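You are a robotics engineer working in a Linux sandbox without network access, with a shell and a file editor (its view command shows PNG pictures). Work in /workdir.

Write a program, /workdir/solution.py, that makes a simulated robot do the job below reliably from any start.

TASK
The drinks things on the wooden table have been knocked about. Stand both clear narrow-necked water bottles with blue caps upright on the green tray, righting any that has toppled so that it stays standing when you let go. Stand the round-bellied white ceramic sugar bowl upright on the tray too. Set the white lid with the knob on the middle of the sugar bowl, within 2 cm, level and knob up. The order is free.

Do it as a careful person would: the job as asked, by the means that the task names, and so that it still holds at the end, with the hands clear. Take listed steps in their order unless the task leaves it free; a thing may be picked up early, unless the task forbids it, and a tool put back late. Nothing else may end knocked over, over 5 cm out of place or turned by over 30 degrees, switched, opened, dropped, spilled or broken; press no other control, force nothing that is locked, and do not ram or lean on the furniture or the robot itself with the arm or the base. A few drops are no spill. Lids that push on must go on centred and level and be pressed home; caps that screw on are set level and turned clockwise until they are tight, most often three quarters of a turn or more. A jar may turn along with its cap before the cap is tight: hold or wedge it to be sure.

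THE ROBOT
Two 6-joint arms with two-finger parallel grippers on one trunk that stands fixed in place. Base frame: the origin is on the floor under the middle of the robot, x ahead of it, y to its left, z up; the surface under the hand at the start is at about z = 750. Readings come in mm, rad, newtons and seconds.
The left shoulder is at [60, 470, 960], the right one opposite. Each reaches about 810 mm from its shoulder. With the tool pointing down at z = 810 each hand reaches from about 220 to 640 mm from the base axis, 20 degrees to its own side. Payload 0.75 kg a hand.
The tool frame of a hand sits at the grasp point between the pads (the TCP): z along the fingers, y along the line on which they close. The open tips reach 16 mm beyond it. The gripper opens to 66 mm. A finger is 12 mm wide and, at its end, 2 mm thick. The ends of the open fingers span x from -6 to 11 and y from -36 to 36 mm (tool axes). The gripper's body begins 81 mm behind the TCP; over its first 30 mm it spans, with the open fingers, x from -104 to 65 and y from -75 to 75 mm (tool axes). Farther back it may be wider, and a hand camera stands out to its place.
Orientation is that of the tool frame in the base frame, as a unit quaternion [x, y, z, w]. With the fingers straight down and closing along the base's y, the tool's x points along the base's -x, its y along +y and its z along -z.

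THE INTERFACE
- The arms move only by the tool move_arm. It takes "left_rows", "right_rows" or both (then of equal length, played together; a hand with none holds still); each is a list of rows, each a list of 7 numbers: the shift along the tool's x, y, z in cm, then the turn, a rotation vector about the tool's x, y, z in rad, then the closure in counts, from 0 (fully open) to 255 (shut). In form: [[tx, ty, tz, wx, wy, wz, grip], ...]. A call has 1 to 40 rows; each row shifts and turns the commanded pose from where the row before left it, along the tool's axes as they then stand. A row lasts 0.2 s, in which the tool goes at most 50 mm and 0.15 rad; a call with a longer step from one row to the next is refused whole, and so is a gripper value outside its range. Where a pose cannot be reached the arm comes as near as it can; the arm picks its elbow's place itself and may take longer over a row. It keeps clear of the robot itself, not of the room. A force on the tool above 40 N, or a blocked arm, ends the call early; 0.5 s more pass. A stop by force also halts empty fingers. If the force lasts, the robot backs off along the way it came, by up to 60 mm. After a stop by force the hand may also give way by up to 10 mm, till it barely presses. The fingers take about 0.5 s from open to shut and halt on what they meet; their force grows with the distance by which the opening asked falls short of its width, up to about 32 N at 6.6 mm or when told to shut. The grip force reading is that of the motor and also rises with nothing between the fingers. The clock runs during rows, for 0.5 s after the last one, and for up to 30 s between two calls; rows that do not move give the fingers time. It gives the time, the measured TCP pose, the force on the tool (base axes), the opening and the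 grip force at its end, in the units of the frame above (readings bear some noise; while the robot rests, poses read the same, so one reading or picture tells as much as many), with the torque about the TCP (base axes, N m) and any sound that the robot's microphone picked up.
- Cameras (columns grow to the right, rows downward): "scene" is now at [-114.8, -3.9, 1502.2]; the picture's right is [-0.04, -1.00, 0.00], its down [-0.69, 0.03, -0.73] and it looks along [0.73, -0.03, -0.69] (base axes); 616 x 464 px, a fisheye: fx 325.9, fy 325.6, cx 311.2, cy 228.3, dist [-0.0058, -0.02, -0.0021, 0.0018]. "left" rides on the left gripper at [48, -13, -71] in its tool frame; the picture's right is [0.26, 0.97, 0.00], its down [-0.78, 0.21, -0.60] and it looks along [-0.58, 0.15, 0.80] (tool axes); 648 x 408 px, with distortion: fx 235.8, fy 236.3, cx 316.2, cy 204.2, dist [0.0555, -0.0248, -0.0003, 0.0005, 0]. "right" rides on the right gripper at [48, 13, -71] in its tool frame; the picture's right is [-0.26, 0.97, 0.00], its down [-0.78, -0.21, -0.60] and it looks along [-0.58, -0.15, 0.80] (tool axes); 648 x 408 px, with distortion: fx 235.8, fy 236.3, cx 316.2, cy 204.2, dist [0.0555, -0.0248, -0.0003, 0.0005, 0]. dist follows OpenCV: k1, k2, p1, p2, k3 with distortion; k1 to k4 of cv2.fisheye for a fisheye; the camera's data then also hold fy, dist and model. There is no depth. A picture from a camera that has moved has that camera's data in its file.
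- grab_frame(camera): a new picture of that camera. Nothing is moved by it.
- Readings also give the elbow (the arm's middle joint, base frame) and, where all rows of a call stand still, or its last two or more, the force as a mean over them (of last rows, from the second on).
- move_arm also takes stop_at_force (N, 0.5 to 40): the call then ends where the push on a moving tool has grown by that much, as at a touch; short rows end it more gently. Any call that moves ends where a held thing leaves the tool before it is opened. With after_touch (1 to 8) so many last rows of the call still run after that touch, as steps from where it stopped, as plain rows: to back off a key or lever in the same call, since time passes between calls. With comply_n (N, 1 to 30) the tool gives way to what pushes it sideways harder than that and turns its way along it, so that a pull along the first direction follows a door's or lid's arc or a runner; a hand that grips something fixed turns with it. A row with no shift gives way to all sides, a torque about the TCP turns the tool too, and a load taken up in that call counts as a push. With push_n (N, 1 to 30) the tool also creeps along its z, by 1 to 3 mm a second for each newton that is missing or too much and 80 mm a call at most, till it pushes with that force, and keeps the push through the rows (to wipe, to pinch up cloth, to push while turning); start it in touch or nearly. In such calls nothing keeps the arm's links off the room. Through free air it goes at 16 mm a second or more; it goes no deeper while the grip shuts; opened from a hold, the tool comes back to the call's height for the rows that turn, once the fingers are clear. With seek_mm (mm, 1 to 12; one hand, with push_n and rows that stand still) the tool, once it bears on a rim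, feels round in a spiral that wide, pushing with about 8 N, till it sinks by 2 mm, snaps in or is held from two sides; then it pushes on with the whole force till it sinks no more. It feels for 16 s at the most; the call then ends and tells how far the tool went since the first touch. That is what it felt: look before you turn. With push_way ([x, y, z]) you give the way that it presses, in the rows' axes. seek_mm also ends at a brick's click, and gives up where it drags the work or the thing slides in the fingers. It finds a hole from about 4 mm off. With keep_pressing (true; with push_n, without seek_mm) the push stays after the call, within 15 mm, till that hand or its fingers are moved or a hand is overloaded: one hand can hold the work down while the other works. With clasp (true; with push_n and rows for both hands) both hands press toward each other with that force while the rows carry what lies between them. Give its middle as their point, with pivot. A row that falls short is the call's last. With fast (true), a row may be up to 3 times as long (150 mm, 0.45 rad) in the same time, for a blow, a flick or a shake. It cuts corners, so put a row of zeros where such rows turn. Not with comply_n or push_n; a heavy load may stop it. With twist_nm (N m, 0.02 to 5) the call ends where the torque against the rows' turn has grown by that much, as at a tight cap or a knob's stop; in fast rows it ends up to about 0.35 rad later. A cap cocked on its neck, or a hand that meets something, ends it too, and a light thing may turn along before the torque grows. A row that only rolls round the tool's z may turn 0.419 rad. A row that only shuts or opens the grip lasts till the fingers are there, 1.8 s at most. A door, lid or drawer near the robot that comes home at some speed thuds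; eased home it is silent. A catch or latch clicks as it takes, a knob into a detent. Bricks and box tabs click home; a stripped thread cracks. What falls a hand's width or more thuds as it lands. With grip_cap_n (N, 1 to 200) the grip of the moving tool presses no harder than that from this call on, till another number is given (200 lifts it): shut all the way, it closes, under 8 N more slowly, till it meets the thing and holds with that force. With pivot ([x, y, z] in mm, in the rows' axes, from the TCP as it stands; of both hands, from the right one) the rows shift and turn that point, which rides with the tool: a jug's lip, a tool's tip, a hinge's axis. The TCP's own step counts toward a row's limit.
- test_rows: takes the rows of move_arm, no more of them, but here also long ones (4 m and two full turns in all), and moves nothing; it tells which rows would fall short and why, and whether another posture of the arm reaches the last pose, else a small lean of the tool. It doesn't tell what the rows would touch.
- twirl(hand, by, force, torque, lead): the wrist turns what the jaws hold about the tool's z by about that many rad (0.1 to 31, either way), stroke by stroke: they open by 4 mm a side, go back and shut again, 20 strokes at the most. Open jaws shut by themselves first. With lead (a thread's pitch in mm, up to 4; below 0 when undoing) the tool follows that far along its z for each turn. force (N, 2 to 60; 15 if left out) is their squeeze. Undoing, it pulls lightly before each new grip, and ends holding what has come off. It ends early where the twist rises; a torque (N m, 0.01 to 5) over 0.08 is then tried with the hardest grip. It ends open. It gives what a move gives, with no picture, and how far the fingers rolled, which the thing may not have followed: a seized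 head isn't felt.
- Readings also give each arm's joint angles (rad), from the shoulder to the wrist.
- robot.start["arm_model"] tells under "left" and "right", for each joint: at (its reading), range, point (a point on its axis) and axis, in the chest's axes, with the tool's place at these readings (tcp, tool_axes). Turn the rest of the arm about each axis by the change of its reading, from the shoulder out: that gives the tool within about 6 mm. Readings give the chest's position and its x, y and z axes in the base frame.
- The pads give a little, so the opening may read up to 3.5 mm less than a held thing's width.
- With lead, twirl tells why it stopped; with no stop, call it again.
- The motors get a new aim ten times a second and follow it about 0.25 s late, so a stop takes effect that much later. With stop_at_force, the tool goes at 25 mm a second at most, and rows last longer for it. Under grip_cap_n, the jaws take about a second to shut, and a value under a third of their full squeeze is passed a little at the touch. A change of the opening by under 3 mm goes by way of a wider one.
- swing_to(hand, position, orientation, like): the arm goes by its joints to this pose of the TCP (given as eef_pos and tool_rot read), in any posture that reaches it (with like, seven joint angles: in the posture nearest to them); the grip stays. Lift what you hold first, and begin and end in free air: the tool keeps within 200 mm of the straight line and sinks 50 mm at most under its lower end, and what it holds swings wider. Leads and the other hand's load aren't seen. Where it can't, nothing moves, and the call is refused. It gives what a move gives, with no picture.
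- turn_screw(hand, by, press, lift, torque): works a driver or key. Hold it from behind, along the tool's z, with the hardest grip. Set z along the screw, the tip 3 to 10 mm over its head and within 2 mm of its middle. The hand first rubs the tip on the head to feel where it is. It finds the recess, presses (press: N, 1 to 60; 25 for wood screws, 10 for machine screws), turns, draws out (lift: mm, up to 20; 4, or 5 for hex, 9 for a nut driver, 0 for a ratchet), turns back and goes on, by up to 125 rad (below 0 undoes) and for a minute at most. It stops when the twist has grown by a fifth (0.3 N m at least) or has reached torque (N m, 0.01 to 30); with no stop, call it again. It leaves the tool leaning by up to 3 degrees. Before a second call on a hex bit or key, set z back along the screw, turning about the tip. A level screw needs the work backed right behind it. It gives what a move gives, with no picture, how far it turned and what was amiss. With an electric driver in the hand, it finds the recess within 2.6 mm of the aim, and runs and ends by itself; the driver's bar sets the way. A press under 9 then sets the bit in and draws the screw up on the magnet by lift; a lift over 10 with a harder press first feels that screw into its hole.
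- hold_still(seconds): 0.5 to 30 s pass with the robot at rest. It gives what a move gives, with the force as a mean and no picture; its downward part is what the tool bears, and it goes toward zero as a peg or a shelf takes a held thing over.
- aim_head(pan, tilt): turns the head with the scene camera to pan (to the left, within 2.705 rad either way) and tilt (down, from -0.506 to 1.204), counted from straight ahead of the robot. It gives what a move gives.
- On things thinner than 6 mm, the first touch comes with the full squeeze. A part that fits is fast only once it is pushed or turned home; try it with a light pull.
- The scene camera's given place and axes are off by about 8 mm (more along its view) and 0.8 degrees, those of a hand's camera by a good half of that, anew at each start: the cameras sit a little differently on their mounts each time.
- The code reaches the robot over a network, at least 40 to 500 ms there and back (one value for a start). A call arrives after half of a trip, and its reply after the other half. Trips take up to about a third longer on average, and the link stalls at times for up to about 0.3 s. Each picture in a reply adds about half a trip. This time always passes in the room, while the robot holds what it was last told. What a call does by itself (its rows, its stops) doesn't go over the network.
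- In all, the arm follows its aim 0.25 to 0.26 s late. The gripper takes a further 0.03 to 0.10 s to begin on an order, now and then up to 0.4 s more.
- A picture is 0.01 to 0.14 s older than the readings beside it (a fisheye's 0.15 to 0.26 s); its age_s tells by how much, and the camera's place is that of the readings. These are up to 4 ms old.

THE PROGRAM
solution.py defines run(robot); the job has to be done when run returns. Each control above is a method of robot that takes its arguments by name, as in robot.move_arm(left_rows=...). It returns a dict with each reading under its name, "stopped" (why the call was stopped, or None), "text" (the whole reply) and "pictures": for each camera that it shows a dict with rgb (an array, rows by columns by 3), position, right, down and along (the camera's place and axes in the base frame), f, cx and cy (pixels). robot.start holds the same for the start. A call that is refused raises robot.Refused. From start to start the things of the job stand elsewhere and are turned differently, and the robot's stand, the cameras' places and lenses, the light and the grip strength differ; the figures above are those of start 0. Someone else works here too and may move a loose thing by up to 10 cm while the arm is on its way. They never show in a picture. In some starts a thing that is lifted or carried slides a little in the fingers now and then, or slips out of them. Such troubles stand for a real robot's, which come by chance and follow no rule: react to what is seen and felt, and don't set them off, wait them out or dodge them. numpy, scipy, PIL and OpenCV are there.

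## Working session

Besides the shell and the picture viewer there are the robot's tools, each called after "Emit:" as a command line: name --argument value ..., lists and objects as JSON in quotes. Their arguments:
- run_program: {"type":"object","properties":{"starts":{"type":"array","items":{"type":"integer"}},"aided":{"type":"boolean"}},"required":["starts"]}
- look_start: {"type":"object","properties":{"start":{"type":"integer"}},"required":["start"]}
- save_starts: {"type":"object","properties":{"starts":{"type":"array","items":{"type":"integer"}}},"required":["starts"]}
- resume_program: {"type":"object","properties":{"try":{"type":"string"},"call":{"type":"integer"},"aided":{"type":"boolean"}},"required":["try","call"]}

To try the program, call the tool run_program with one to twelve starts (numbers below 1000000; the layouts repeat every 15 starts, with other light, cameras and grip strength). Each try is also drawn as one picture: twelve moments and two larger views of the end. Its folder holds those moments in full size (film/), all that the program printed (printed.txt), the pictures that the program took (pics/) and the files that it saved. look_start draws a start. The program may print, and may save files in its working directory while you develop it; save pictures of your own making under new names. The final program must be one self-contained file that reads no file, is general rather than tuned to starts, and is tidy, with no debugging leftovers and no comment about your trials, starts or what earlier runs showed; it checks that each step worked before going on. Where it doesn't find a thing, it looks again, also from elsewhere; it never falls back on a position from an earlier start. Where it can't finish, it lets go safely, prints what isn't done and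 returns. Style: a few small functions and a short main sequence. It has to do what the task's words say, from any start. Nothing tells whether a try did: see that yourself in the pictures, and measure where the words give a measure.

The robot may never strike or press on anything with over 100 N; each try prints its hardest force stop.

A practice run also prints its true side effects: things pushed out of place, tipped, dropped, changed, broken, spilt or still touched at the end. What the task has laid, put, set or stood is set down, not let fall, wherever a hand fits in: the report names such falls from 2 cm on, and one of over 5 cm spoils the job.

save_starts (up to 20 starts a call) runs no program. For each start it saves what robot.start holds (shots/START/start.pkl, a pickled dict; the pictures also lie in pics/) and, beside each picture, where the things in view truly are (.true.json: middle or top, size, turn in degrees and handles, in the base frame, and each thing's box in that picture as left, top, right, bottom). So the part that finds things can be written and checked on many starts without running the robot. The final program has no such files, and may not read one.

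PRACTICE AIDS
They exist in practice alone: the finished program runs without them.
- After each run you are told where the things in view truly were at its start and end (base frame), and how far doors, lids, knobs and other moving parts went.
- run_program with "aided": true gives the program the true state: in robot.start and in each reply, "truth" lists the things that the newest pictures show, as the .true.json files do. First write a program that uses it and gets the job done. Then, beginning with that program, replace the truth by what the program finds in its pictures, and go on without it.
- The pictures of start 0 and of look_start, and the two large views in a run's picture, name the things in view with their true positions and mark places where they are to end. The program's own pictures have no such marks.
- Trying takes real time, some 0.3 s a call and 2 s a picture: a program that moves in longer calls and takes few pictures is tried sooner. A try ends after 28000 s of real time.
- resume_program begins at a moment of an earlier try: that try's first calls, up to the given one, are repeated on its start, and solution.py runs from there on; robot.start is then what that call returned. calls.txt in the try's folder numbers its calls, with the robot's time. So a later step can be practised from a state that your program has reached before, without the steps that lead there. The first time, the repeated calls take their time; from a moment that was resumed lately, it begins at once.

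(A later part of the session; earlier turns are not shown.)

```bash
cd /workdir; ls src dev runs | head -120; wc -l src/*.py; cat dev/mk.sh; cat src/a_head.py src/b_things.py
```

```text
dev:
__pycache__
bundle.py
bundle2.py
bundle3.py
err_004_start0.pkl
err_004_start15.pkl
err_004_start30.pkl
fing.pkl
fing.py
fric.py
hook.py
joints.py
kin.py
lab.py
layouts.py
load.py
main.py
mk.sh
mont.py
pics.py
sub.py
t_bot.py
t_cal.py
t_dbg.py
t_deck.py
t_fit.py
t_plan.py
t_show.py
t_survey.py
t_tilt.py
t_tray.py
torq.py
vis.py

runs:
002_start0
003_start0
004_start0
004_start15
004_start30
005_start1
005_start10
005_start11
005_start12
005_start3
005_start4
005_start6
005_start9
006_start0
007_start0
008_start1
008_start3
008_start9
009_start0
009_start11

src:
a_head.py
b_things.py
c_vision.py
d_find.py
e_arm.py
f_calibrate.py
g_scene.py
h_plan.py
i_handle.py
j_main.py
   67 src/a_head.py
   76 src/b_things.py
  129 src/c_vision.py
   92 src/d_find.py
  185 src/e_arm.py
   78 src/f_calibrate.py
   84 src/g_scene.py
  179 src/h_plan.py
  113 src/i_handle.py
   37 src/j_main.py
 1040 total
#!/bin/bash
cd /workdir; cat src/[a-z]_*.py > dev/main.py
if [ "$1" = final ]; then grep -v '#DBG' dev/main.py > solution.py; else cat dev/main.py dev/hook.py > solution.py; fi
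"""Stand both water bottles and the sugar bowl on the tray, and put the lid on the bowl.

Things are found by fitting their known outlines to the pictures. The same outlines calibrate the
cameras and the joints at the start. Each round surveys the table and moves one thing.
Lengths are in mm, angles in rad, places in the base frame.
"""
from contextlib import suppress
from dataclasses import dataclass, replace

import cv2
import numpy as np
from scipy import ndimage
from scipy.spatial.transform import Rotation

TABLE = 750.0
UP = np.array([0.0, 0.0, 1.0])
SHOULDERS = {"left": np.array([60.0, 470.0, 960.0]), "right": np.array([60.0, -470.0, 960.0])}


class Trouble(Exception):
    """A step did not work; the table has to be surveyed again."""


# ---------------------------------------------------------------- geometry

def turn(vector):
    vector = np.asarray(vector, float)
    return Rotation.from_rotvec(vector.reshape(-1, 3)).as_matrix().reshape(*vector.shape, 3)


def unit(v):
    return v / (np.linalg.norm(v, axis=-1, keepdims=True) + 1e-9)


def frame(axes=np.eye(3), origin=(0, 0, 0)):
    matrix = np.tile(np.eye(4), (*axes.shape[:-2], 1, 1))
    matrix[..., :3, :3], matrix[..., :3, 3] = axes, origin
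    return matrix


def nudge(six):
    """The frame of a shift and a rotation vector."""
    return frame(turn(six[3:]), six[:3])


def apply(matrix, points):
    return points @ np.swapaxes(matrix[..., :3, :3], -1, -2) + matrix[..., None, :3, 3]


def grid(*ranges):
    return np.stack(np.meshgrid(*ranges, indexing="ij"), -1).astype(float)


def solve(misfit, spread, guess, noise, rounds=3):
    """Robust least squares, with a prior of the given spread about zero."""
    x = np.array(guess, float)
    for _ in range(rounds):
        error = misfit(x)
        slopes = np.array([misfit(x + step) - error for step in np.diag(spread / 100)]).T * 100
        move = np.zeros(len(x))
        for _ in range(4):
            weighted = slopes.T / (noise ** 2 + (error + slopes @ move) ** 2) / 4
            move = -np.linalg.solve(weighted @ slopes + np.eye(len(x)), weighted @ error + x / spread)
        x += move * spread
    return x


# ---------------------------------------------------------------- the things

# Profiles are (radius, height) about a thing's origin: its foot, or the middle of a bottle's cap.
PROFILES = {
    "bowl": [(28.4, 0), (38.6, 16), (43, 26), (44.5, 33), (44, 40), (42, 46), (39.2, 62), (38.5, 65)],
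    "lid": [(39.2, 8), (36.5, 11.3)],
    "bottle": [(15.6, -12), (14.9, 5), (13.8, 6.5)],
}
BODIES = {
    "bowl": [(28, 0), (39, 16), (44.5, 33), (39, 65)],
    "lid": [(32, 0), (39, 8), (10, 36)],
    "bottle": [(32, -209.5), (32, -175), (32, -140), (32, -105), (32, -75), (24, -45), (16, -20), (16, 6.5)],
}
COLOURS = {"bowl": "white", "lid": "white", "bottle": "blue", "tray": "green"}
TRAY_HALF, TRAY_FLOOR, TRAY_RIM = np.array([215.0, 160.0]), 4.0, 22.0
BOWL_HEIGHT, LID_SEAT, KNOB = 65.0, 58.0, 31.5
CAP_HEIGHT, BOTTLE_RADIUS, LABEL = 209.5, 32.0, (97.0, 149.0)


def ring(radius, height, count=72):
    a = np.arange(count) * 2 * np.pi / count
    return np.c_[radius * np.cos(a), radius * np.sin(a), np.full(count, height)]


def tray_edge(inset, height):
    corners = ring(53 - inset, height)
    corners[:, :2] += np.where(corners[:, :2] > 0, 1, -1) * (TRAY_HALF - 53)
    return corners


SHAPES = {kind: np.vstack([ring(*circle) for circle in profile]) for kind, profile in PROFILES.items()}
SHAPES["tray"] = np.vstack([tray_edge(0, TRAY_RIM - 3), tray_edge(17, 2)])


@dataclass(eq=False)
class Thing:
    kind: str
    pose: np.ndarray
    score: float = 0.0

    @property
    def at(self):
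        return self.pose[:3, 3]

    @property
    def axis(self):
        return self.pose[:3, 2]

    @property
    def upright(self):
        return self.axis[2] > 0.7

    @property
    def foot(self):
        return self.at + self.axis * BODIES[self.kind][0][1]

    @property
    def body(self):
        """Rings of points on its surface, from the foot up."""
        return apply(self.pose, np.array([ring(*circle, 16) for circle in BODIES[self.kind]]))

    def within(self, outer):
        """The thing, given in this frame, in the frame outside it."""
        return replace(self, pose=outer @ self.pose)


def shifted(thing, six):
    """The thing after a shift and a turn about its origin, both along the base axes."""
    return replace(thing, pose=frame(turn(six[3:]) @ thing.pose[:3, :3], thing.at + six[:3]))


def lying(heading):
    """The axes of a bottle that lies with its cap toward this heading."""
    return turn(UP * heading) @ turn([0, np.pi / 2, 0])
```

```bash
cd /workdir; cat src/c_vision.py src/d_find.py
```

```text
# ---------------------------------------------------------------- seeing

class View:
    """A picture with its camera's pose and lens, and the part of it that no finger hides."""

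    def __init__(self, picture):
        axes = np.array([picture["right"], picture["down"], picture["along"]]).T
        self.picture, self.pose = picture, frame(Rotation.from_matrix(axes).as_matrix(), picture["position"])
        r, g, b = picture["rgb"].astype(np.float32).transpose(2, 0, 1)
        self.layers = {"white": np.minimum(r, b), "blue": b - 1.4 * r, "green": 150 * (g - np.maximum(r, 0.8 * b)) / (g + r + 10),
                       "dark": -60 * np.log(np.maximum(r, b) + 30), "label": b, "wood": (r - b) / (r + b + 20),
                       "clear": np.pad(np.ones_like(r)[3:-3, 3:-3], 3)}

    def project(self, points, pose=None):
        pose = self.pose if pose is None else pose
        q, k, lens = (points - pose[:3, 3]) @ pose[:3, :3], self.picture["dist"], self.picture
        r = np.hypot(q[..., 0], q[..., 1]) + 1e-9
        if lens["model"] == "fisheye":
            t = np.arctan2(r, q[..., 2])
            bent = t * np.polyval([*k[::-1], 1], t * t)
        else:
            t = r / np.maximum(q[..., 2], r / 2.2)
            bent = t * np.polyval([k[4], k[1], k[0], 1], t * t)
        return q[..., :2] * (bent / r)[..., None] * [lens["f"], lens["fy"]] + [lens["cx"], lens["cy"]]

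    def read(self, layer, pixels):
        mode = "constant" if layer == "clear" else "nearest"
        return ndimage.map_coordinates(self.layers[layer], [pixels[..., 1], pixels[..., 0]], order=1, mode=mode)

    def hide(self, points):
        hull = cv2.convexHull(self.project(points).round().astype(np.int32))
        cv2.fillConvexPoly(self.layers["clear"], hull, 0)
        cv2.polylines(self.layers["clear"], [hull], True, 0, 5)


@dataclass
class Trace:
    """Points on a model's outline, and the edges in a picture that belong to them."""
    view: View
    points: np.ndarray
    pixels: np.ndarray
    normals: np.ndarray
    visible: float

    def misfit(self, pose, camera=None):
        return ((self.view.project(apply(pose, self.points), camera) - self.pixels) * self.normals).sum(1)


def outline(view, shape, pose, count=64):
    """Points of a convex shape's outline, running clockwise in the picture, and their tangents."""
    q = apply(np.linalg.inv(view.pose) @ pose, shape)
    flat = q[:, :2] / np.maximum(q[:, 2:], 20)
    hull = cv2.convexHull(flat.astype(np.float32) * 1000, returnPoints=False)[:, 0]
    hull = np.r_[hull, hull[0]]
    way = np.r_[0, np.cumsum(np.linalg.norm(np.diff(flat[hull], axis=0), axis=1) + 1e-9)]
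    place = np.interp((np.arange(count) + 0.5) / count * way[-1], way, np.arange(len(hull)))
    start = shape[hull[place.astype(int)]]
    sides = shape[hull[place.astype(int) + 1]] - start
    return start + place[:, None] % 1 * sides, unit(sides)


def trace(view, layer, pose, points, tangents, reach):
    """Look across an outline, this many pixels either way, for the steepest fall of a layer."""
    pixels = view.project(apply(pose, points))
    along = unit(view.project(apply(pose, points + 0.1 * tangents)) - pixels)
    normals = np.c_[along[:, 1], -along[:, 0]]
    steps = np.arange(-reach - 1, reach + 1.1, 0.25)
    values = view.read(layer, pixels[:, None] + steps[:, None] * normals[:, None])
    fall = -4 * ndimage.gaussian_filter1d(values, 3, order=1)[:, 3:-3]
    best = fall.argmax(1)
    edges = pixels + steps[3 + best, None] * normals
    clear = (view.read("clear", pixels) > 0.99) & (view.read("clear", edges) > 0.99)
    good = clear & (fall.max(1) > 3.5) & (best > 0) & (best < fall.shape[1] - 1)
    return Trace(view, points[good], edges[good], normals[good], clear.sum())


def trace_thing(view, thing, reach=2.5):
    return trace(view, COLOURS[thing.kind], thing.pose, *outline(view, SHAPES[thing.kind], thing.pose), reach)


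def fit(view, thing, spread, doubt=6.0):
    """Move a thing by up to about `doubt` till its outline lies on the picture's edges.

    `spread` tells how freely it may shift and turn along the base axes. Its score becomes the
    share of its visible outline that has an edge."""
    pixel = np.linalg.norm(thing.at - view.pose[:3, 3]) / view.picture["f"]
    six, spread = np.zeros(6), np.maximum(spread, 1e-4)
    for reach in np.geomspace(max(doubt / pixel, 2.5), 2, 4):
        found = trace_thing(view, shifted(thing, six), reach)
        six = solve(lambda x: found.misfit(shifted(thing, x).pose), spread, six, reach / 5, rounds=2)
    thing = shifted(thing, six)
    close = np.exp(-(found.misfit(thing.pose) / np.hypot(0.7, 1.1 / pixel)) ** 2)
    return replace(thing, score=close.sum() / max(found.visible, np.clip(32 * pixel, 10, 32)))


def likely_places(view, kind, places, count):
    """Of a 5 mm grid of places, those where a round thing's outline has the most contrast."""
    sight = unit(places - view.pose[:3, 3])[..., None, :]
    across = unit(np.cross(sight, UP))
    a = np.arange(16)[:, None] * np.pi / 8
    outward = np.cos(a) * across + np.sin(a) * np.cross(sight, across)
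    profile = np.array(PROFILES[kind])
    extent = np.stack([np.hypot(outward[..., 0], outward[..., 1]), outward[..., 2]], -1) @ profile.T
    circle = profile[extent.argmax(-1)]
    edge = places[..., None, :] + circle[..., :1] * unit(outward * [1, 1, 0]) + circle[..., 1:] * UP
    inner, outer = view.project(edge - 5 * outward), view.project(edge + 5 * outward)
    clear = view.read("clear", inner) * view.read("clear", outer)
    contrast = view.read(COLOURS[kind], inner) - view.read(COLOURS[kind], outer)
    score = (np.tanh(contrast / 60) * clear).sum(-1) / np.maximum(clear.sum(-1), 11)
    peaks = (score == ndimage.maximum_filter(score, 5)) & (score > 0.25)
    return places[peaks][np.argsort(-score[peaks])[:count]]


def label_contrast(view, cap, axes):
    """How much a label stands out, for a bottle with its cap here and each of these axes."""
    sight = unit(cap - axes * np.mean(LABEL) - view.pose[:3, 3])
    across = unit(np.cross(axes, sight))
    facing = np.cross(axes, across)

    def brightness(downs, sides):
        down, side = grid(downs, sides).reshape(-1, 2).T[:, :, None, None]
        bulge = np.sqrt(np.maximum(BOTTLE_RADIUS ** 2 - side ** 2, 0))
        return view.read("label", view.project(cap - down * axes + side * across + bulge * facing)).mean(0)

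    band, width = np.linspace(LABEL[0] + 5, LABEL[1] - 5, 5), np.linspace(-26, 26, 7)
    around = brightness([LABEL[0] - 12, LABEL[1] + 12], width) + brightness(band, [-40, 40])
    return brightness(band, width) - around / 2


# ---------------------------------------------------------------- finding

ON_TABLE = np.array([10, 10, 0, 0, 0, 0.0])
NEARBY = np.array([10, 10, 6, 0.02, 0.02, 0.05])
TABLE_X, TABLE_Y = np.arange(100, 1000, 5.0), np.arange(-650, 650, 5.0)


def table_grid(height):
    return grid(TABLE_X, TABLE_Y, [TABLE + height])[:, :, 0]


def bare_wood(view):
    """The cells of the table's grid where this view shows wood."""
    pixels = view.project(table_grid(0))
    return ndimage.binary_opening(view.read("wood", pixels) * view.read("clear", pixels) > 0.06)


def best(things, least=0.0):
    return max((thing for thing in things if thing.score > least), key=lambda thing: thing.score, default=None)


def find_near(view, thing, radius, spread=NEARBY):
    """The thing as this view shows it within about `radius` of where it is expected, or None."""
    steps = np.arange(-radius, radius + 1, 5)
    places = likely_places(view, thing.kind, thing.at + grid(steps, steps, [-6, 0, 6]), 3)
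    guesses = [thing] + [replace(thing, pose=frame(thing.pose[:3, :3], place)) for place in places]
    return best([fit(view, guess, spread) for guess in guesses], 0.55)


def find_tray(view):
    green = view.read("green", view.project(table_grid(TRAY_RIM / 2))) > 15
    green = ndimage.binary_opening(green, iterations=3)
    patches, count = ndimage.label(ndimage.binary_dilation(green, iterations=8))
    if not count:
        return None
    cells = np.argwhere(green & (patches == np.bincount(patches[green]).argmax()))
    (i, j), sides, degrees = cv2.minAreaRect(cells.astype(np.float32))
    yaw = np.radians(degrees + 90 * (sides[0] < sides[1]))
    guess = Thing("tray", frame(turn(UP * yaw), [TABLE_X[0] + 5 * i, TABLE_Y[0] + 5 * j, TABLE]))
    return best([fit(view, guess, [20, 20, 0, 0, 0, 0.1], 20)], 0.3)


def hollowness(view, at, height):
    """How much darker a white thing is inside a circle at this height than on that circle."""
    inside, edge = (view.read("white", view.project(at + ring(radius, height))) for radius in (24, 35))
    return 1 - np.percentile(inside, 30) / np.percentile(edge, 70)


def find_china(view):
    """The bowl and the lid; a lid that covers the bowl is found on it."""
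    def candidates(kind):
        places = likely_places(view, kind, table_grid(0), 6)
        return [fit(view, Thing(kind, frame(origin=place)), ON_TABLE) for place in places]

    bowls = candidates("bowl")
    bowl = best([bowl for bowl in bowls if hollowness(view, bowl.at, BOWL_HEIGHT) > 0.25], 0.55)
    if bowl is None and (bowl := best(bowls, 0.6)):
        return bowl, Thing("lid", frame(origin=bowl.at + UP * LID_SEAT))
    return bowl, best([lid for lid in candidates("lid") if hollowness(view, lid.at, 12) < 0.25], 0.55)


def rate_bottle(view, place, turns):
    """The bottle with its cap near this place and the best of these turns, with a score."""
    bottle = Thing("bottle", frame(turns[0], place))
    for _ in range(2):
        contrast = label_contrast(view, bottle.at, turns[:, :, 2])
        bottle = fit(view, Thing("bottle", frame(turns[contrast.argmax()], bottle.at)), ON_TABLE)
    blue = np.median(view.read("blue", view.project(apply(bottle.pose, ring(8, -3)))))
    beside = np.percentile(view.read("white", view.project(bottle.at + ring(25, 0))), 85)
    rating = contrast.max() / 25 if bottle.upright else min(contrast.max() / 80, (80 / beside) ** 2)
    return replace(bottle, score=bottle.score * np.clip(blue / 40, 0, 1) * np.clip(rating, 0, 1))


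def find_bottles(view):
    """Up to two bottles: a blue cap, with a label below it or beside it."""
    headings = np.array([lying(heading) for heading in np.radians(range(0, 360, 2))])
    found = [rate_bottle(view, place, turns) for height, turns in ((CAP_HEIGHT, np.eye(3)[None]), (BOTTLE_RADIUS, headings))
             for place in likely_places(view, "bottle", table_grid(height), 8)]
    bottles = []
    while len(bottles) < 2 and (bottle := best(found, 0.3)):
        bottles.append(bottle)
        found = [other for other in found if not explains(view, bottle, other.at)]
    return bottles


def explains(view, bottle, point):
    """Whether a point appears on this bottle's cap or label."""
    parts = unit(bottle.at - np.c_[[0, *LABEL, np.mean(LABEL)]] * bottle.axis - view.pose[:3, 3])
    apart = np.linalg.norm(np.cross(parts, unit(point - view.pose[:3, 3])), axis=1)
    return (apart * np.linalg.norm(bottle.at - view.pose[:3, 3]) < [18, 32, 32, 32]).any()
```

```bash
cd /workdir; cat src/e_arm.py src/f_calibrate.py src/g_scene.py
```

```text
# ---------------------------------------------------------------- the arms

# A pose is (heading, reach, height, pitch, roll) about the shoulder; at pitch 0 the fingers point down.
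JOINT_AXES = np.eye(3)[[2, 1, 1, 2, 1, 2]]
LINKS = np.array([[0, 0, 0], [60, 0, 300], [0, 0, 300], [0, 0, 0], [0, 0, 0], [0, 0, 200]])
JOINT_LIMITS = np.array([[-2.5, -1.7, 0.1, -1, -1.7, -2.95], [2.5, 1.15, 2.95, 1, 2.1, 2.95]])
LEADS = np.radians([[-0.15, -0.8, -0.3, 0, -0.15, -0.2], [0.15, 0.4, 0.3, 0, 0.15, 0.2]])
NEAR_ENOUGH = np.radians([0.12, 0.12, 0.17, 1, 0.35, 0.6])
PLAY = np.radians([0.3, 0.2, 0.2, 0.9, 0.4, 0.6])
OPEN, TRAVEL_HEIGHT = 66.2, 1100.0
STRETCH = 556.0  # in a straighter arm the joints' friction reads as a force that stops it
PARKED = np.array([0, 240, 1130, 0.2, 0])
FINGER = np.array([[10, 0, 15.6], [-0.5, 0, 15.6], [10, 2.5, 15.6], [-0.5, 2.5, 15.6], [17.9, 0, -20], [-7.7, 0, -20],
                   [17.9, 12, -20], [-7.7, 12, -20], [27, 0, -55], [-15, 0, -55], [27, 30, -55], [-15, 30, -55]])
FINGER_EDGES = np.array([[[17.87, 44.65, -20], [10.02, 31.6, 15.64]], [[10.02, 33, 15.64], [-0.53, 33, 15.64]],
                         [[-0.53, 33, 15.64], [-7.74, 33, -20]]])


def chain(hand, angles):
    """The tool's frame at these joint angles."""
    tool = frame(origin=SHOULDERS[hand])
    for angle, axis, link in zip(np.moveaxis(angles, -1, 0), JOINT_AXES, LINKS):
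        tool = tool @ frame(turn(angle[..., None] * axis)) @ frame(origin=link)
    return tool


def backed(pose, distance):
    """The pose drawn back along the fingers."""
    pose = np.array(pose, float)
    pose[..., 1] -= distance * np.sin(pose[..., 3])
    pose[..., 2] += distance * np.cos(pose[..., 3])
    return pose


def lifted(pose, height):
    return pose + np.multiply.outer(height, [0, 0, 1, 0, 0])


def apart(poses, pose):
    """About how far the hand goes from one pose to the others."""
    return np.linalg.norm((poses - pose) * [pose[1], 1, 1, 300, 300], axis=-1)


def stretch(pose):
    """The wrist's distance from the shoulder, and its angle from straight above it."""
    wrist = backed(pose, 200)
    return np.hypot(wrist[..., 1], wrist[..., 2] - 960), np.arctan2(wrist[..., 1], wrist[..., 2] - 960)


def joints(pose):
    distance, lean = stretch(pose)
    distance, upper, bend = np.clip(distance, 50, 602), np.hypot(60, 300), np.arctan2(60, 300)
    shoulder = lean - np.arccos((distance ** 2 + 60 ** 2) / (2 * upper * distance)) - bend
    forearm = lean + np.arccos((distance ** 2 - 60 ** 2) / (600 * distance))
    return np.stack([pose[..., 0], shoulder, forearm - shoulder, 0 * lean, np.pi - pose[..., 3] - forearm, pose[..., 4]], -1)


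def reachable(pose):
    angles, distance = joints(pose), stretch(pose)[0]
    return (distance > 140) & (distance < STRETCH) & ((angles > JOINT_LIMITS[0]) & (angles < JOINT_LIMITS[1])).all(-1)


def pose_for(hand, point, places, pitch, roll):
    """The poses that bring a point, given in the tool's frame, to these places."""
    out, aside, up = turn([0, np.pi - pitch, 0]) @ turn(UP * roll) @ point
    x, y, _ = np.moveaxis(places - SHOULDERS[hand], -1, 0)
    ahead = np.sqrt(np.maximum(x * x + y * y - aside ** 2, 1))
    heading = np.arctan2(y, x) - np.arctan2(aside, ahead)
    return np.stack(np.broadcast_arrays(heading, ahead - out, places[..., 2] - up, pitch, roll), -1)


def raised(pose):
    """The pose at travel height, with the fingers pitched up as far as the reach asks."""
    options = np.linspace(pose, [*pose[:3], max(pose[3], 1.6), pose[4]], 30)
    options[:, 2] = max(pose[2], TRAVEL_HEIGHT)
    return options[np.maximum(stretch(options)[0], STRETCH - 10).argmin()]


class Arm:
    """One arm, moved in true poses.

    A joint trails its command by a lead that depends on the way it turns and is learnt on the go."""

    def __init__(self, robot, hand):
        self.robot, self.hand, self.grip = robot, hand, 0
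        self.offsets, self.mount = np.zeros(6), None
        self.leads, self.rising = LEADS.copy(), np.zeros(6, int)
        self.note(robot.start)
        self.restart()

    def note(self, reply):
        mirror = -1 if self.hand == "left" else 1
        self.angles = np.delete(reply[f"{self.hand}_joint angles"], 2) * [mirror, 1, 1, mirror, 1, mirror]
        self.opening = reply[f"{self.hand}_opening"]
        self.force = np.round(reply[f"{self.hand}_wrist_force"])  #DBG

    def restart(self):
        """Go on from where the arm stands."""
        self.pose, self.aim = self.reached, self.angles

    @property
    def tool(self):
        return chain(self.hand, self.angles + self.offsets)

    @property
    def reached(self):
        x, y, z = self.tool[:3, 3] - SHOULDERS[self.hand]
        axes = turn(UP * -np.arctan2(y, x)) @ self.tool[:3, :3]
        pitch, roll = np.arctan2(axes[0, 2], -axes[2, 2]), np.arctan2(axes[1, 0], axes[1, 1])
        return np.array([np.arctan2(y, x), np.hypot(x, y), z + 960, pitch, roll])

    @property
    def error(self):
        """How far the tool is aside from, beyond and above the pose that is asked for."""
        return (self.reached - self.pose)[:3] * [self.pose[1], 1, 1]

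    def play(self, rows):
        for first in range(0, len(rows), 40):
            reply = self.robot.move_arm(**{f"{self.hand}_rows": rows[first:first + 40]})
            self.note(reply)
            if reply["stopped"] or any("out of reach" in key for key in reply):
                self.restart()
                raise Trouble(f"the {self.hand} arm stopped short: {reply['stopped'] or 'out of reach'}")

    def steer(self, path):
        """Pass through these poses, with a row or more to each."""
        rows, before = [], joints(self.reached)
        for goal in joints(path):
            moves = abs(goal - before) > NEAR_ENOUGH
            self.rising, before = np.where(moves, goal > before, self.rising), np.where(moves, goal, before)
            aim = goal - self.offsets + self.leads[self.rising, range(6)]
            count = int(abs(aim - self.aim) @ [20, 20, 14, 8, 8, 8]) + 1
            tools, self.aim = chain(self.hand, np.linspace(self.aim, aim, count + 1)), aim
            for step in np.linalg.inv(tools[:-1]) @ tools[1:]:
                rows.append([*step[:3, 3] / 10, *Rotation.from_matrix(step[:3, :3]).as_rotvec(), self.grip])
        self.pose = path[-1]
        self.play(rows + [[0] * 6 + [self.grip]])

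    def follow(self, path, retries=2):
        """Steer through free air, where a stop comes from the joints' friction, and learn the leads."""
        try:
            self.steer(path)
        except Trouble as trouble:
            print("STOP", self.hand, self.pose, stretch(self.pose)[0].round(), str(trouble)[25:70])  #DBG
            if not retries:
                raise
            return self.follow(path[apart(path, self.pose).argmin():], retries - 1)
        short = joints(self.pose) - joints(self.reached)
        self.leads[self.rising, range(6)] += (abs(short) > NEAR_ENOUGH) * np.clip(short, -0.02, 0.02)

    def move(self, pose, speed=40.0):
        """Go to a pose at about this many mm a row."""
        self.follow(np.linspace(self.pose, pose, int(apart(pose, self.pose) / speed) + 2)[1:])

    def settle(self, within=1.5):
        for _ in range(8):
            if np.linalg.norm(self.error) > within:
                self.move(self.pose)

    def travel(self, pose):
        """Go to a pose over the top of everything."""
        for stop in (raised(self.pose), raised(pose), pose):
            if not np.allclose(stop, self.pose):
                self.move(stop)

    def set_fingers(self, opening, rows=1):
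        grips = np.linspace(self.grip, 255 * (1 - opening / OPEN), rows + 1)[1:].round().astype(int).tolist()
        self.grip = grips[-1]
        self.play([[0] * 6 + [grip] for grip in grips])

    def snap(self):
        return View(self.robot.grab_frame(camera=self.hand)["pictures"][self.hand])

    def place_view(self, view, angles):
        """Give a view its true pose, and hide the fingers in it."""
        view.pose = self.mount
        for side in (-1, 1):
            view.hide((FINGER + [0, self.opening / 2, 0]) * [1, side, 1])
        view.pose = chain(self.hand, angles + self.offsets) @ self.mount
        return view

    def look(self):
        return self.place_view(self.snap(), self.angles)


# ---------------------------------------------------------------- calibration

VIEWPOINTS = {
    "left": [(-0.69, 298, 1050, 0, 0), (-1.0, 405, 1040, 0.1, 0), (-0.66, 342, 1090, 1.15, 2.9)],
    "right": [(0.85, 305, 1090, 0, 0), (1.09, 474, 1050, 0.1, 0), (0.76, 304, 1090, 1.15, -2.9)],
}


def find_mount(views, given):
    """The hand camera's true frame on the tool, from the edges of the open fingers."""
    edges = np.vstack([FINGER_EDGES[:, ::-1], FINGER_EDGES * [1, -1, 1]])
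    share = np.linspace(0.1, 0.9, 8)[:, None, None]
    points = (edges[:, 0] + share * (edges[:, 1] - edges[:, 0])).reshape(-1, 3)
    tangents = np.tile(unit(edges[:, 1] - edges[:, 0]), (len(share), 1))
    view, six = View(views[0].picture), np.zeros(6)
    view.layers["dark"] = np.mean([other.layers["dark"] for other in views], 0)
    for reach in (35, 25, 20, 12, 8, 5, 3):
        view.pose = given @ nudge(six)
        found = trace(view, "dark", np.eye(4), points, tangents, reach)
        six = solve(lambda x: found.misfit(np.eye(4), given @ nudge(x)), np.repeat([3, 0.005], 3), six, reach / 8)
    return given @ nudge(six)


def adjust(overview, things, shots):
    """The scene camera's error and each arm's joint offsets that make all pictures agree.

    Each shot is an arm, its joint angles and its view; its joints have some play of their own."""
    spreads = [np.repeat([10, 0.014], 3), *[np.radians([1.5, 1.5, 1.5, 3, 3, 3])] * 2, *[PLAY] * len(shots),
               *[[20, 20, 0.001, 1e-4, 1e-4, 0.04]] * len(things)]

    def unpack(x):
        camera, left, right, *rest = x.reshape(-1, 6)
        offsets = {"left": left, "right": right}
        cameras = [chain(arm.hand, angles + offsets[arm.hand] + play) @ arm.mount for (arm, angles, _), play in zip(shots, rest)]
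        return [given @ nudge(camera)] + cameras, [shifted(thing, six) for thing, six in zip(things, rest[len(shots):])]

    def misfit(x):
        cameras, placed = unpack(x)
        return np.concatenate([found.misfit(thing.pose, camera) for camera, row in zip(cameras, traces) for thing, found in zip(placed, row)])

    views, given, x = [overview] + [view for _, _, view in shots], overview.pose, np.zeros(6 * len(spreads))
    for reach in (40, 30, 20, 12, 8, 5, 3, 2.5):
        cameras, placed = unpack(x)
        for view, camera in zip(views, cameras):
            view.pose = camera
        traces = [[trace_thing(view, thing, min(reach, 4) if view is overview else reach) for thing in placed] for view in views]
        x = solve(misfit, np.ravel(spreads), x, reach / 6, rounds=1)
    print("calib", np.degrees(x.reshape(-1, 6)[1:3]).round(1).tolist(), [int(100 * np.mean(np.concatenate([abs(f.misfit(t.pose)) < 1 for t, f in zip(placed, row)]))) for row in traces])  #DBG
    return x.reshape(-1, 6)[:3]


class Head:
    def __init__(self, robot):
        self.robot, self.error = robot, np.zeros(6)
        self.wood = None  # where the hands saw bare wood; the head may see glare there

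    def look(self, pan=0.0):
        self.robot.aim_head(pan=pan, tilt=0.95)
        view = View(self.robot.grab_frame(camera="scene")["pictures"]["scene"])
        view.pose = view.pose @ nudge(self.error)
        return view


def calibrate(head, arms):
    overview, shots = head.look(), []
    things = [thing for thing in (find_tray(overview), *find_china(overview), *find_bottles(overview)) if thing]
    for arm in arms:
        views = []
        for pose in VIEWPOINTS[arm.hand]:
            arm.travel(np.array(pose))
            views.append((arm.angles, arm.snap()))
        arm.mount = find_mount([view for _, view in views], np.linalg.inv(chain(arm.hand, arm.angles)) @ views[-1][1].pose)
        shots += [(arm, angles, arm.place_view(view, angles)) for angles, view in views]
        arm.travel(PARKED)
    head.error, arms[0].offsets, arms[1].offsets = adjust(overview, things, shots)
    head.wood = np.any([bare_wood(view) for _, _, view in shots], 0)


# ---------------------------------------------------------------- the table

MARGIN = 10.0
DECK_EDGE, DECK, GAP = 187.0, 45.0, 10.0  # the robot's deck stands over the table; the gap before it is shunned
CLUTTER = (120.0, 55.0)  # its height is not known: keep above the first if there is a way, else above the second


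def cells(points):
    """The cells of the table's grid under these points."""
    i = np.clip(np.round((points[..., 0] - TABLE_X[0]) / 5).astype(int), 0, len(TABLE_X) - 1)
    return i, np.clip(np.round((points[..., 1] - TABLE_Y[0]) / 5).astype(int), 0, len(TABLE_Y) - 1)


def hull_mask(i, j):
    mask = np.zeros((len(TABLE_X), len(TABLE_Y)), np.uint8)
    return cv2.fillConvexPoly(mask, cv2.convexHull(np.c_[j.ravel(), i.ravel()].astype(np.int32)), 1) > 0


class Scene:
    """What is where on the table."""

    def __init__(self, view, wood):
        self.view, self.wood = view, wood
        self.tray, self.bowl, self.lid, self.bottles = None, None, None, []
        self.add(view)

    def add(self, view):
        """Take from a view what is not known yet."""
        self.tray = self.tray or find_tray(view)
        bowl, lid = find_china(view)
        self.bowl, self.lid = self.bowl or bowl, self.lid or lid
        for bottle in find_bottles(view):
            if len(self.bottles) < 2 and not any(explains(view, known, bottle.at) for known in self.bottles):
                self.bottles.append(bottle)

    @property
    def things(self):
        return [thing for thing in (self.bowl, self.lid, *self.bottles) if thing]

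    @property
    def missing(self):
        return [name for name, thing in zip(("tray", "bowl", "lid", "second bottle"), (self.tray, self.bowl, self.lid, self.bottles[1:])) if not thing]

    def inset(self, places):
        """How far inside the tray's outer edge these places lie."""
        return (TRAY_HALF - abs((places - self.tray.at) @ self.tray.pose[:3, :2])).min(-1)

    def on_tray(self, thing):
        return thing.upright and self.inset(thing.at) > 55

    def heights(self, without, clutter_height):
        """The height over the table of all but one thing, widened by a margin.

        What is neither wood, tray nor a thing of the job is clutter."""
        view, places = View(self.view.picture), table_grid(0)
        view.pose = self.view.pose
        for points in [thing.body.reshape(-1, 3) for thing in self.things] + [apply(self.tray.pose, SHAPES["tray"])]:
            view.hide(points)
        table = hull_mask(*np.nonzero(bare_wood(view))) & (places[..., 0] > 195)
        seen = ndimage.binary_erosion(table & (view.read("clear", view.project(places)) > 0.99))
        clutter = ndimage.binary_opening(seen & ~bare_wood(view) & ~self.wood, iterations=2)
        heights = np.select([table, places[..., 0] < DECK_EDGE, places[..., 0] < 280], [0, DECK, GAP], clutter_height)
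        heights = np.where(ndimage.binary_dilation(clutter), clutter_height, heights)
        heights = np.where(self.inset(places) > 30, TRAY_FLOOR, np.where(self.inset(places) > 0, TRAY_RIM, heights))
        for body in (thing.body for thing in self.things if thing is not without):
            for piece in zip(body, body[1:]):
                heights = np.maximum(heights, hull_mask(*cells(np.array(piece))) * (np.array(piece)[..., 2].max() - TABLE))
        return ndimage.maximum_filter(heights, footprint=np.hypot(*grid(range(-2, 3), range(-2, 3)).T) <= MARGIN / 5 + 0.3)


def survey(head, arms):
    """Look the table over, and look again from elsewhere while something is missing."""
    scene = Scene(head.look(), head.wood)
    for arm in arms[::-1]:
        for pose in VIEWPOINTS[arm.hand]:
            if scene.missing:
                print("  missing", scene.missing)  #DBG
                arm.travel(np.array(pose))
                scene.add(arm.look())
        arm.travel(PARKED)
    print("survey", *[f"{t.kind}{t.at.round().astype(int).tolist()}{t.score:.2f}" for t in [scene.tray] + scene.things if t])  #DBG
    return scene
```

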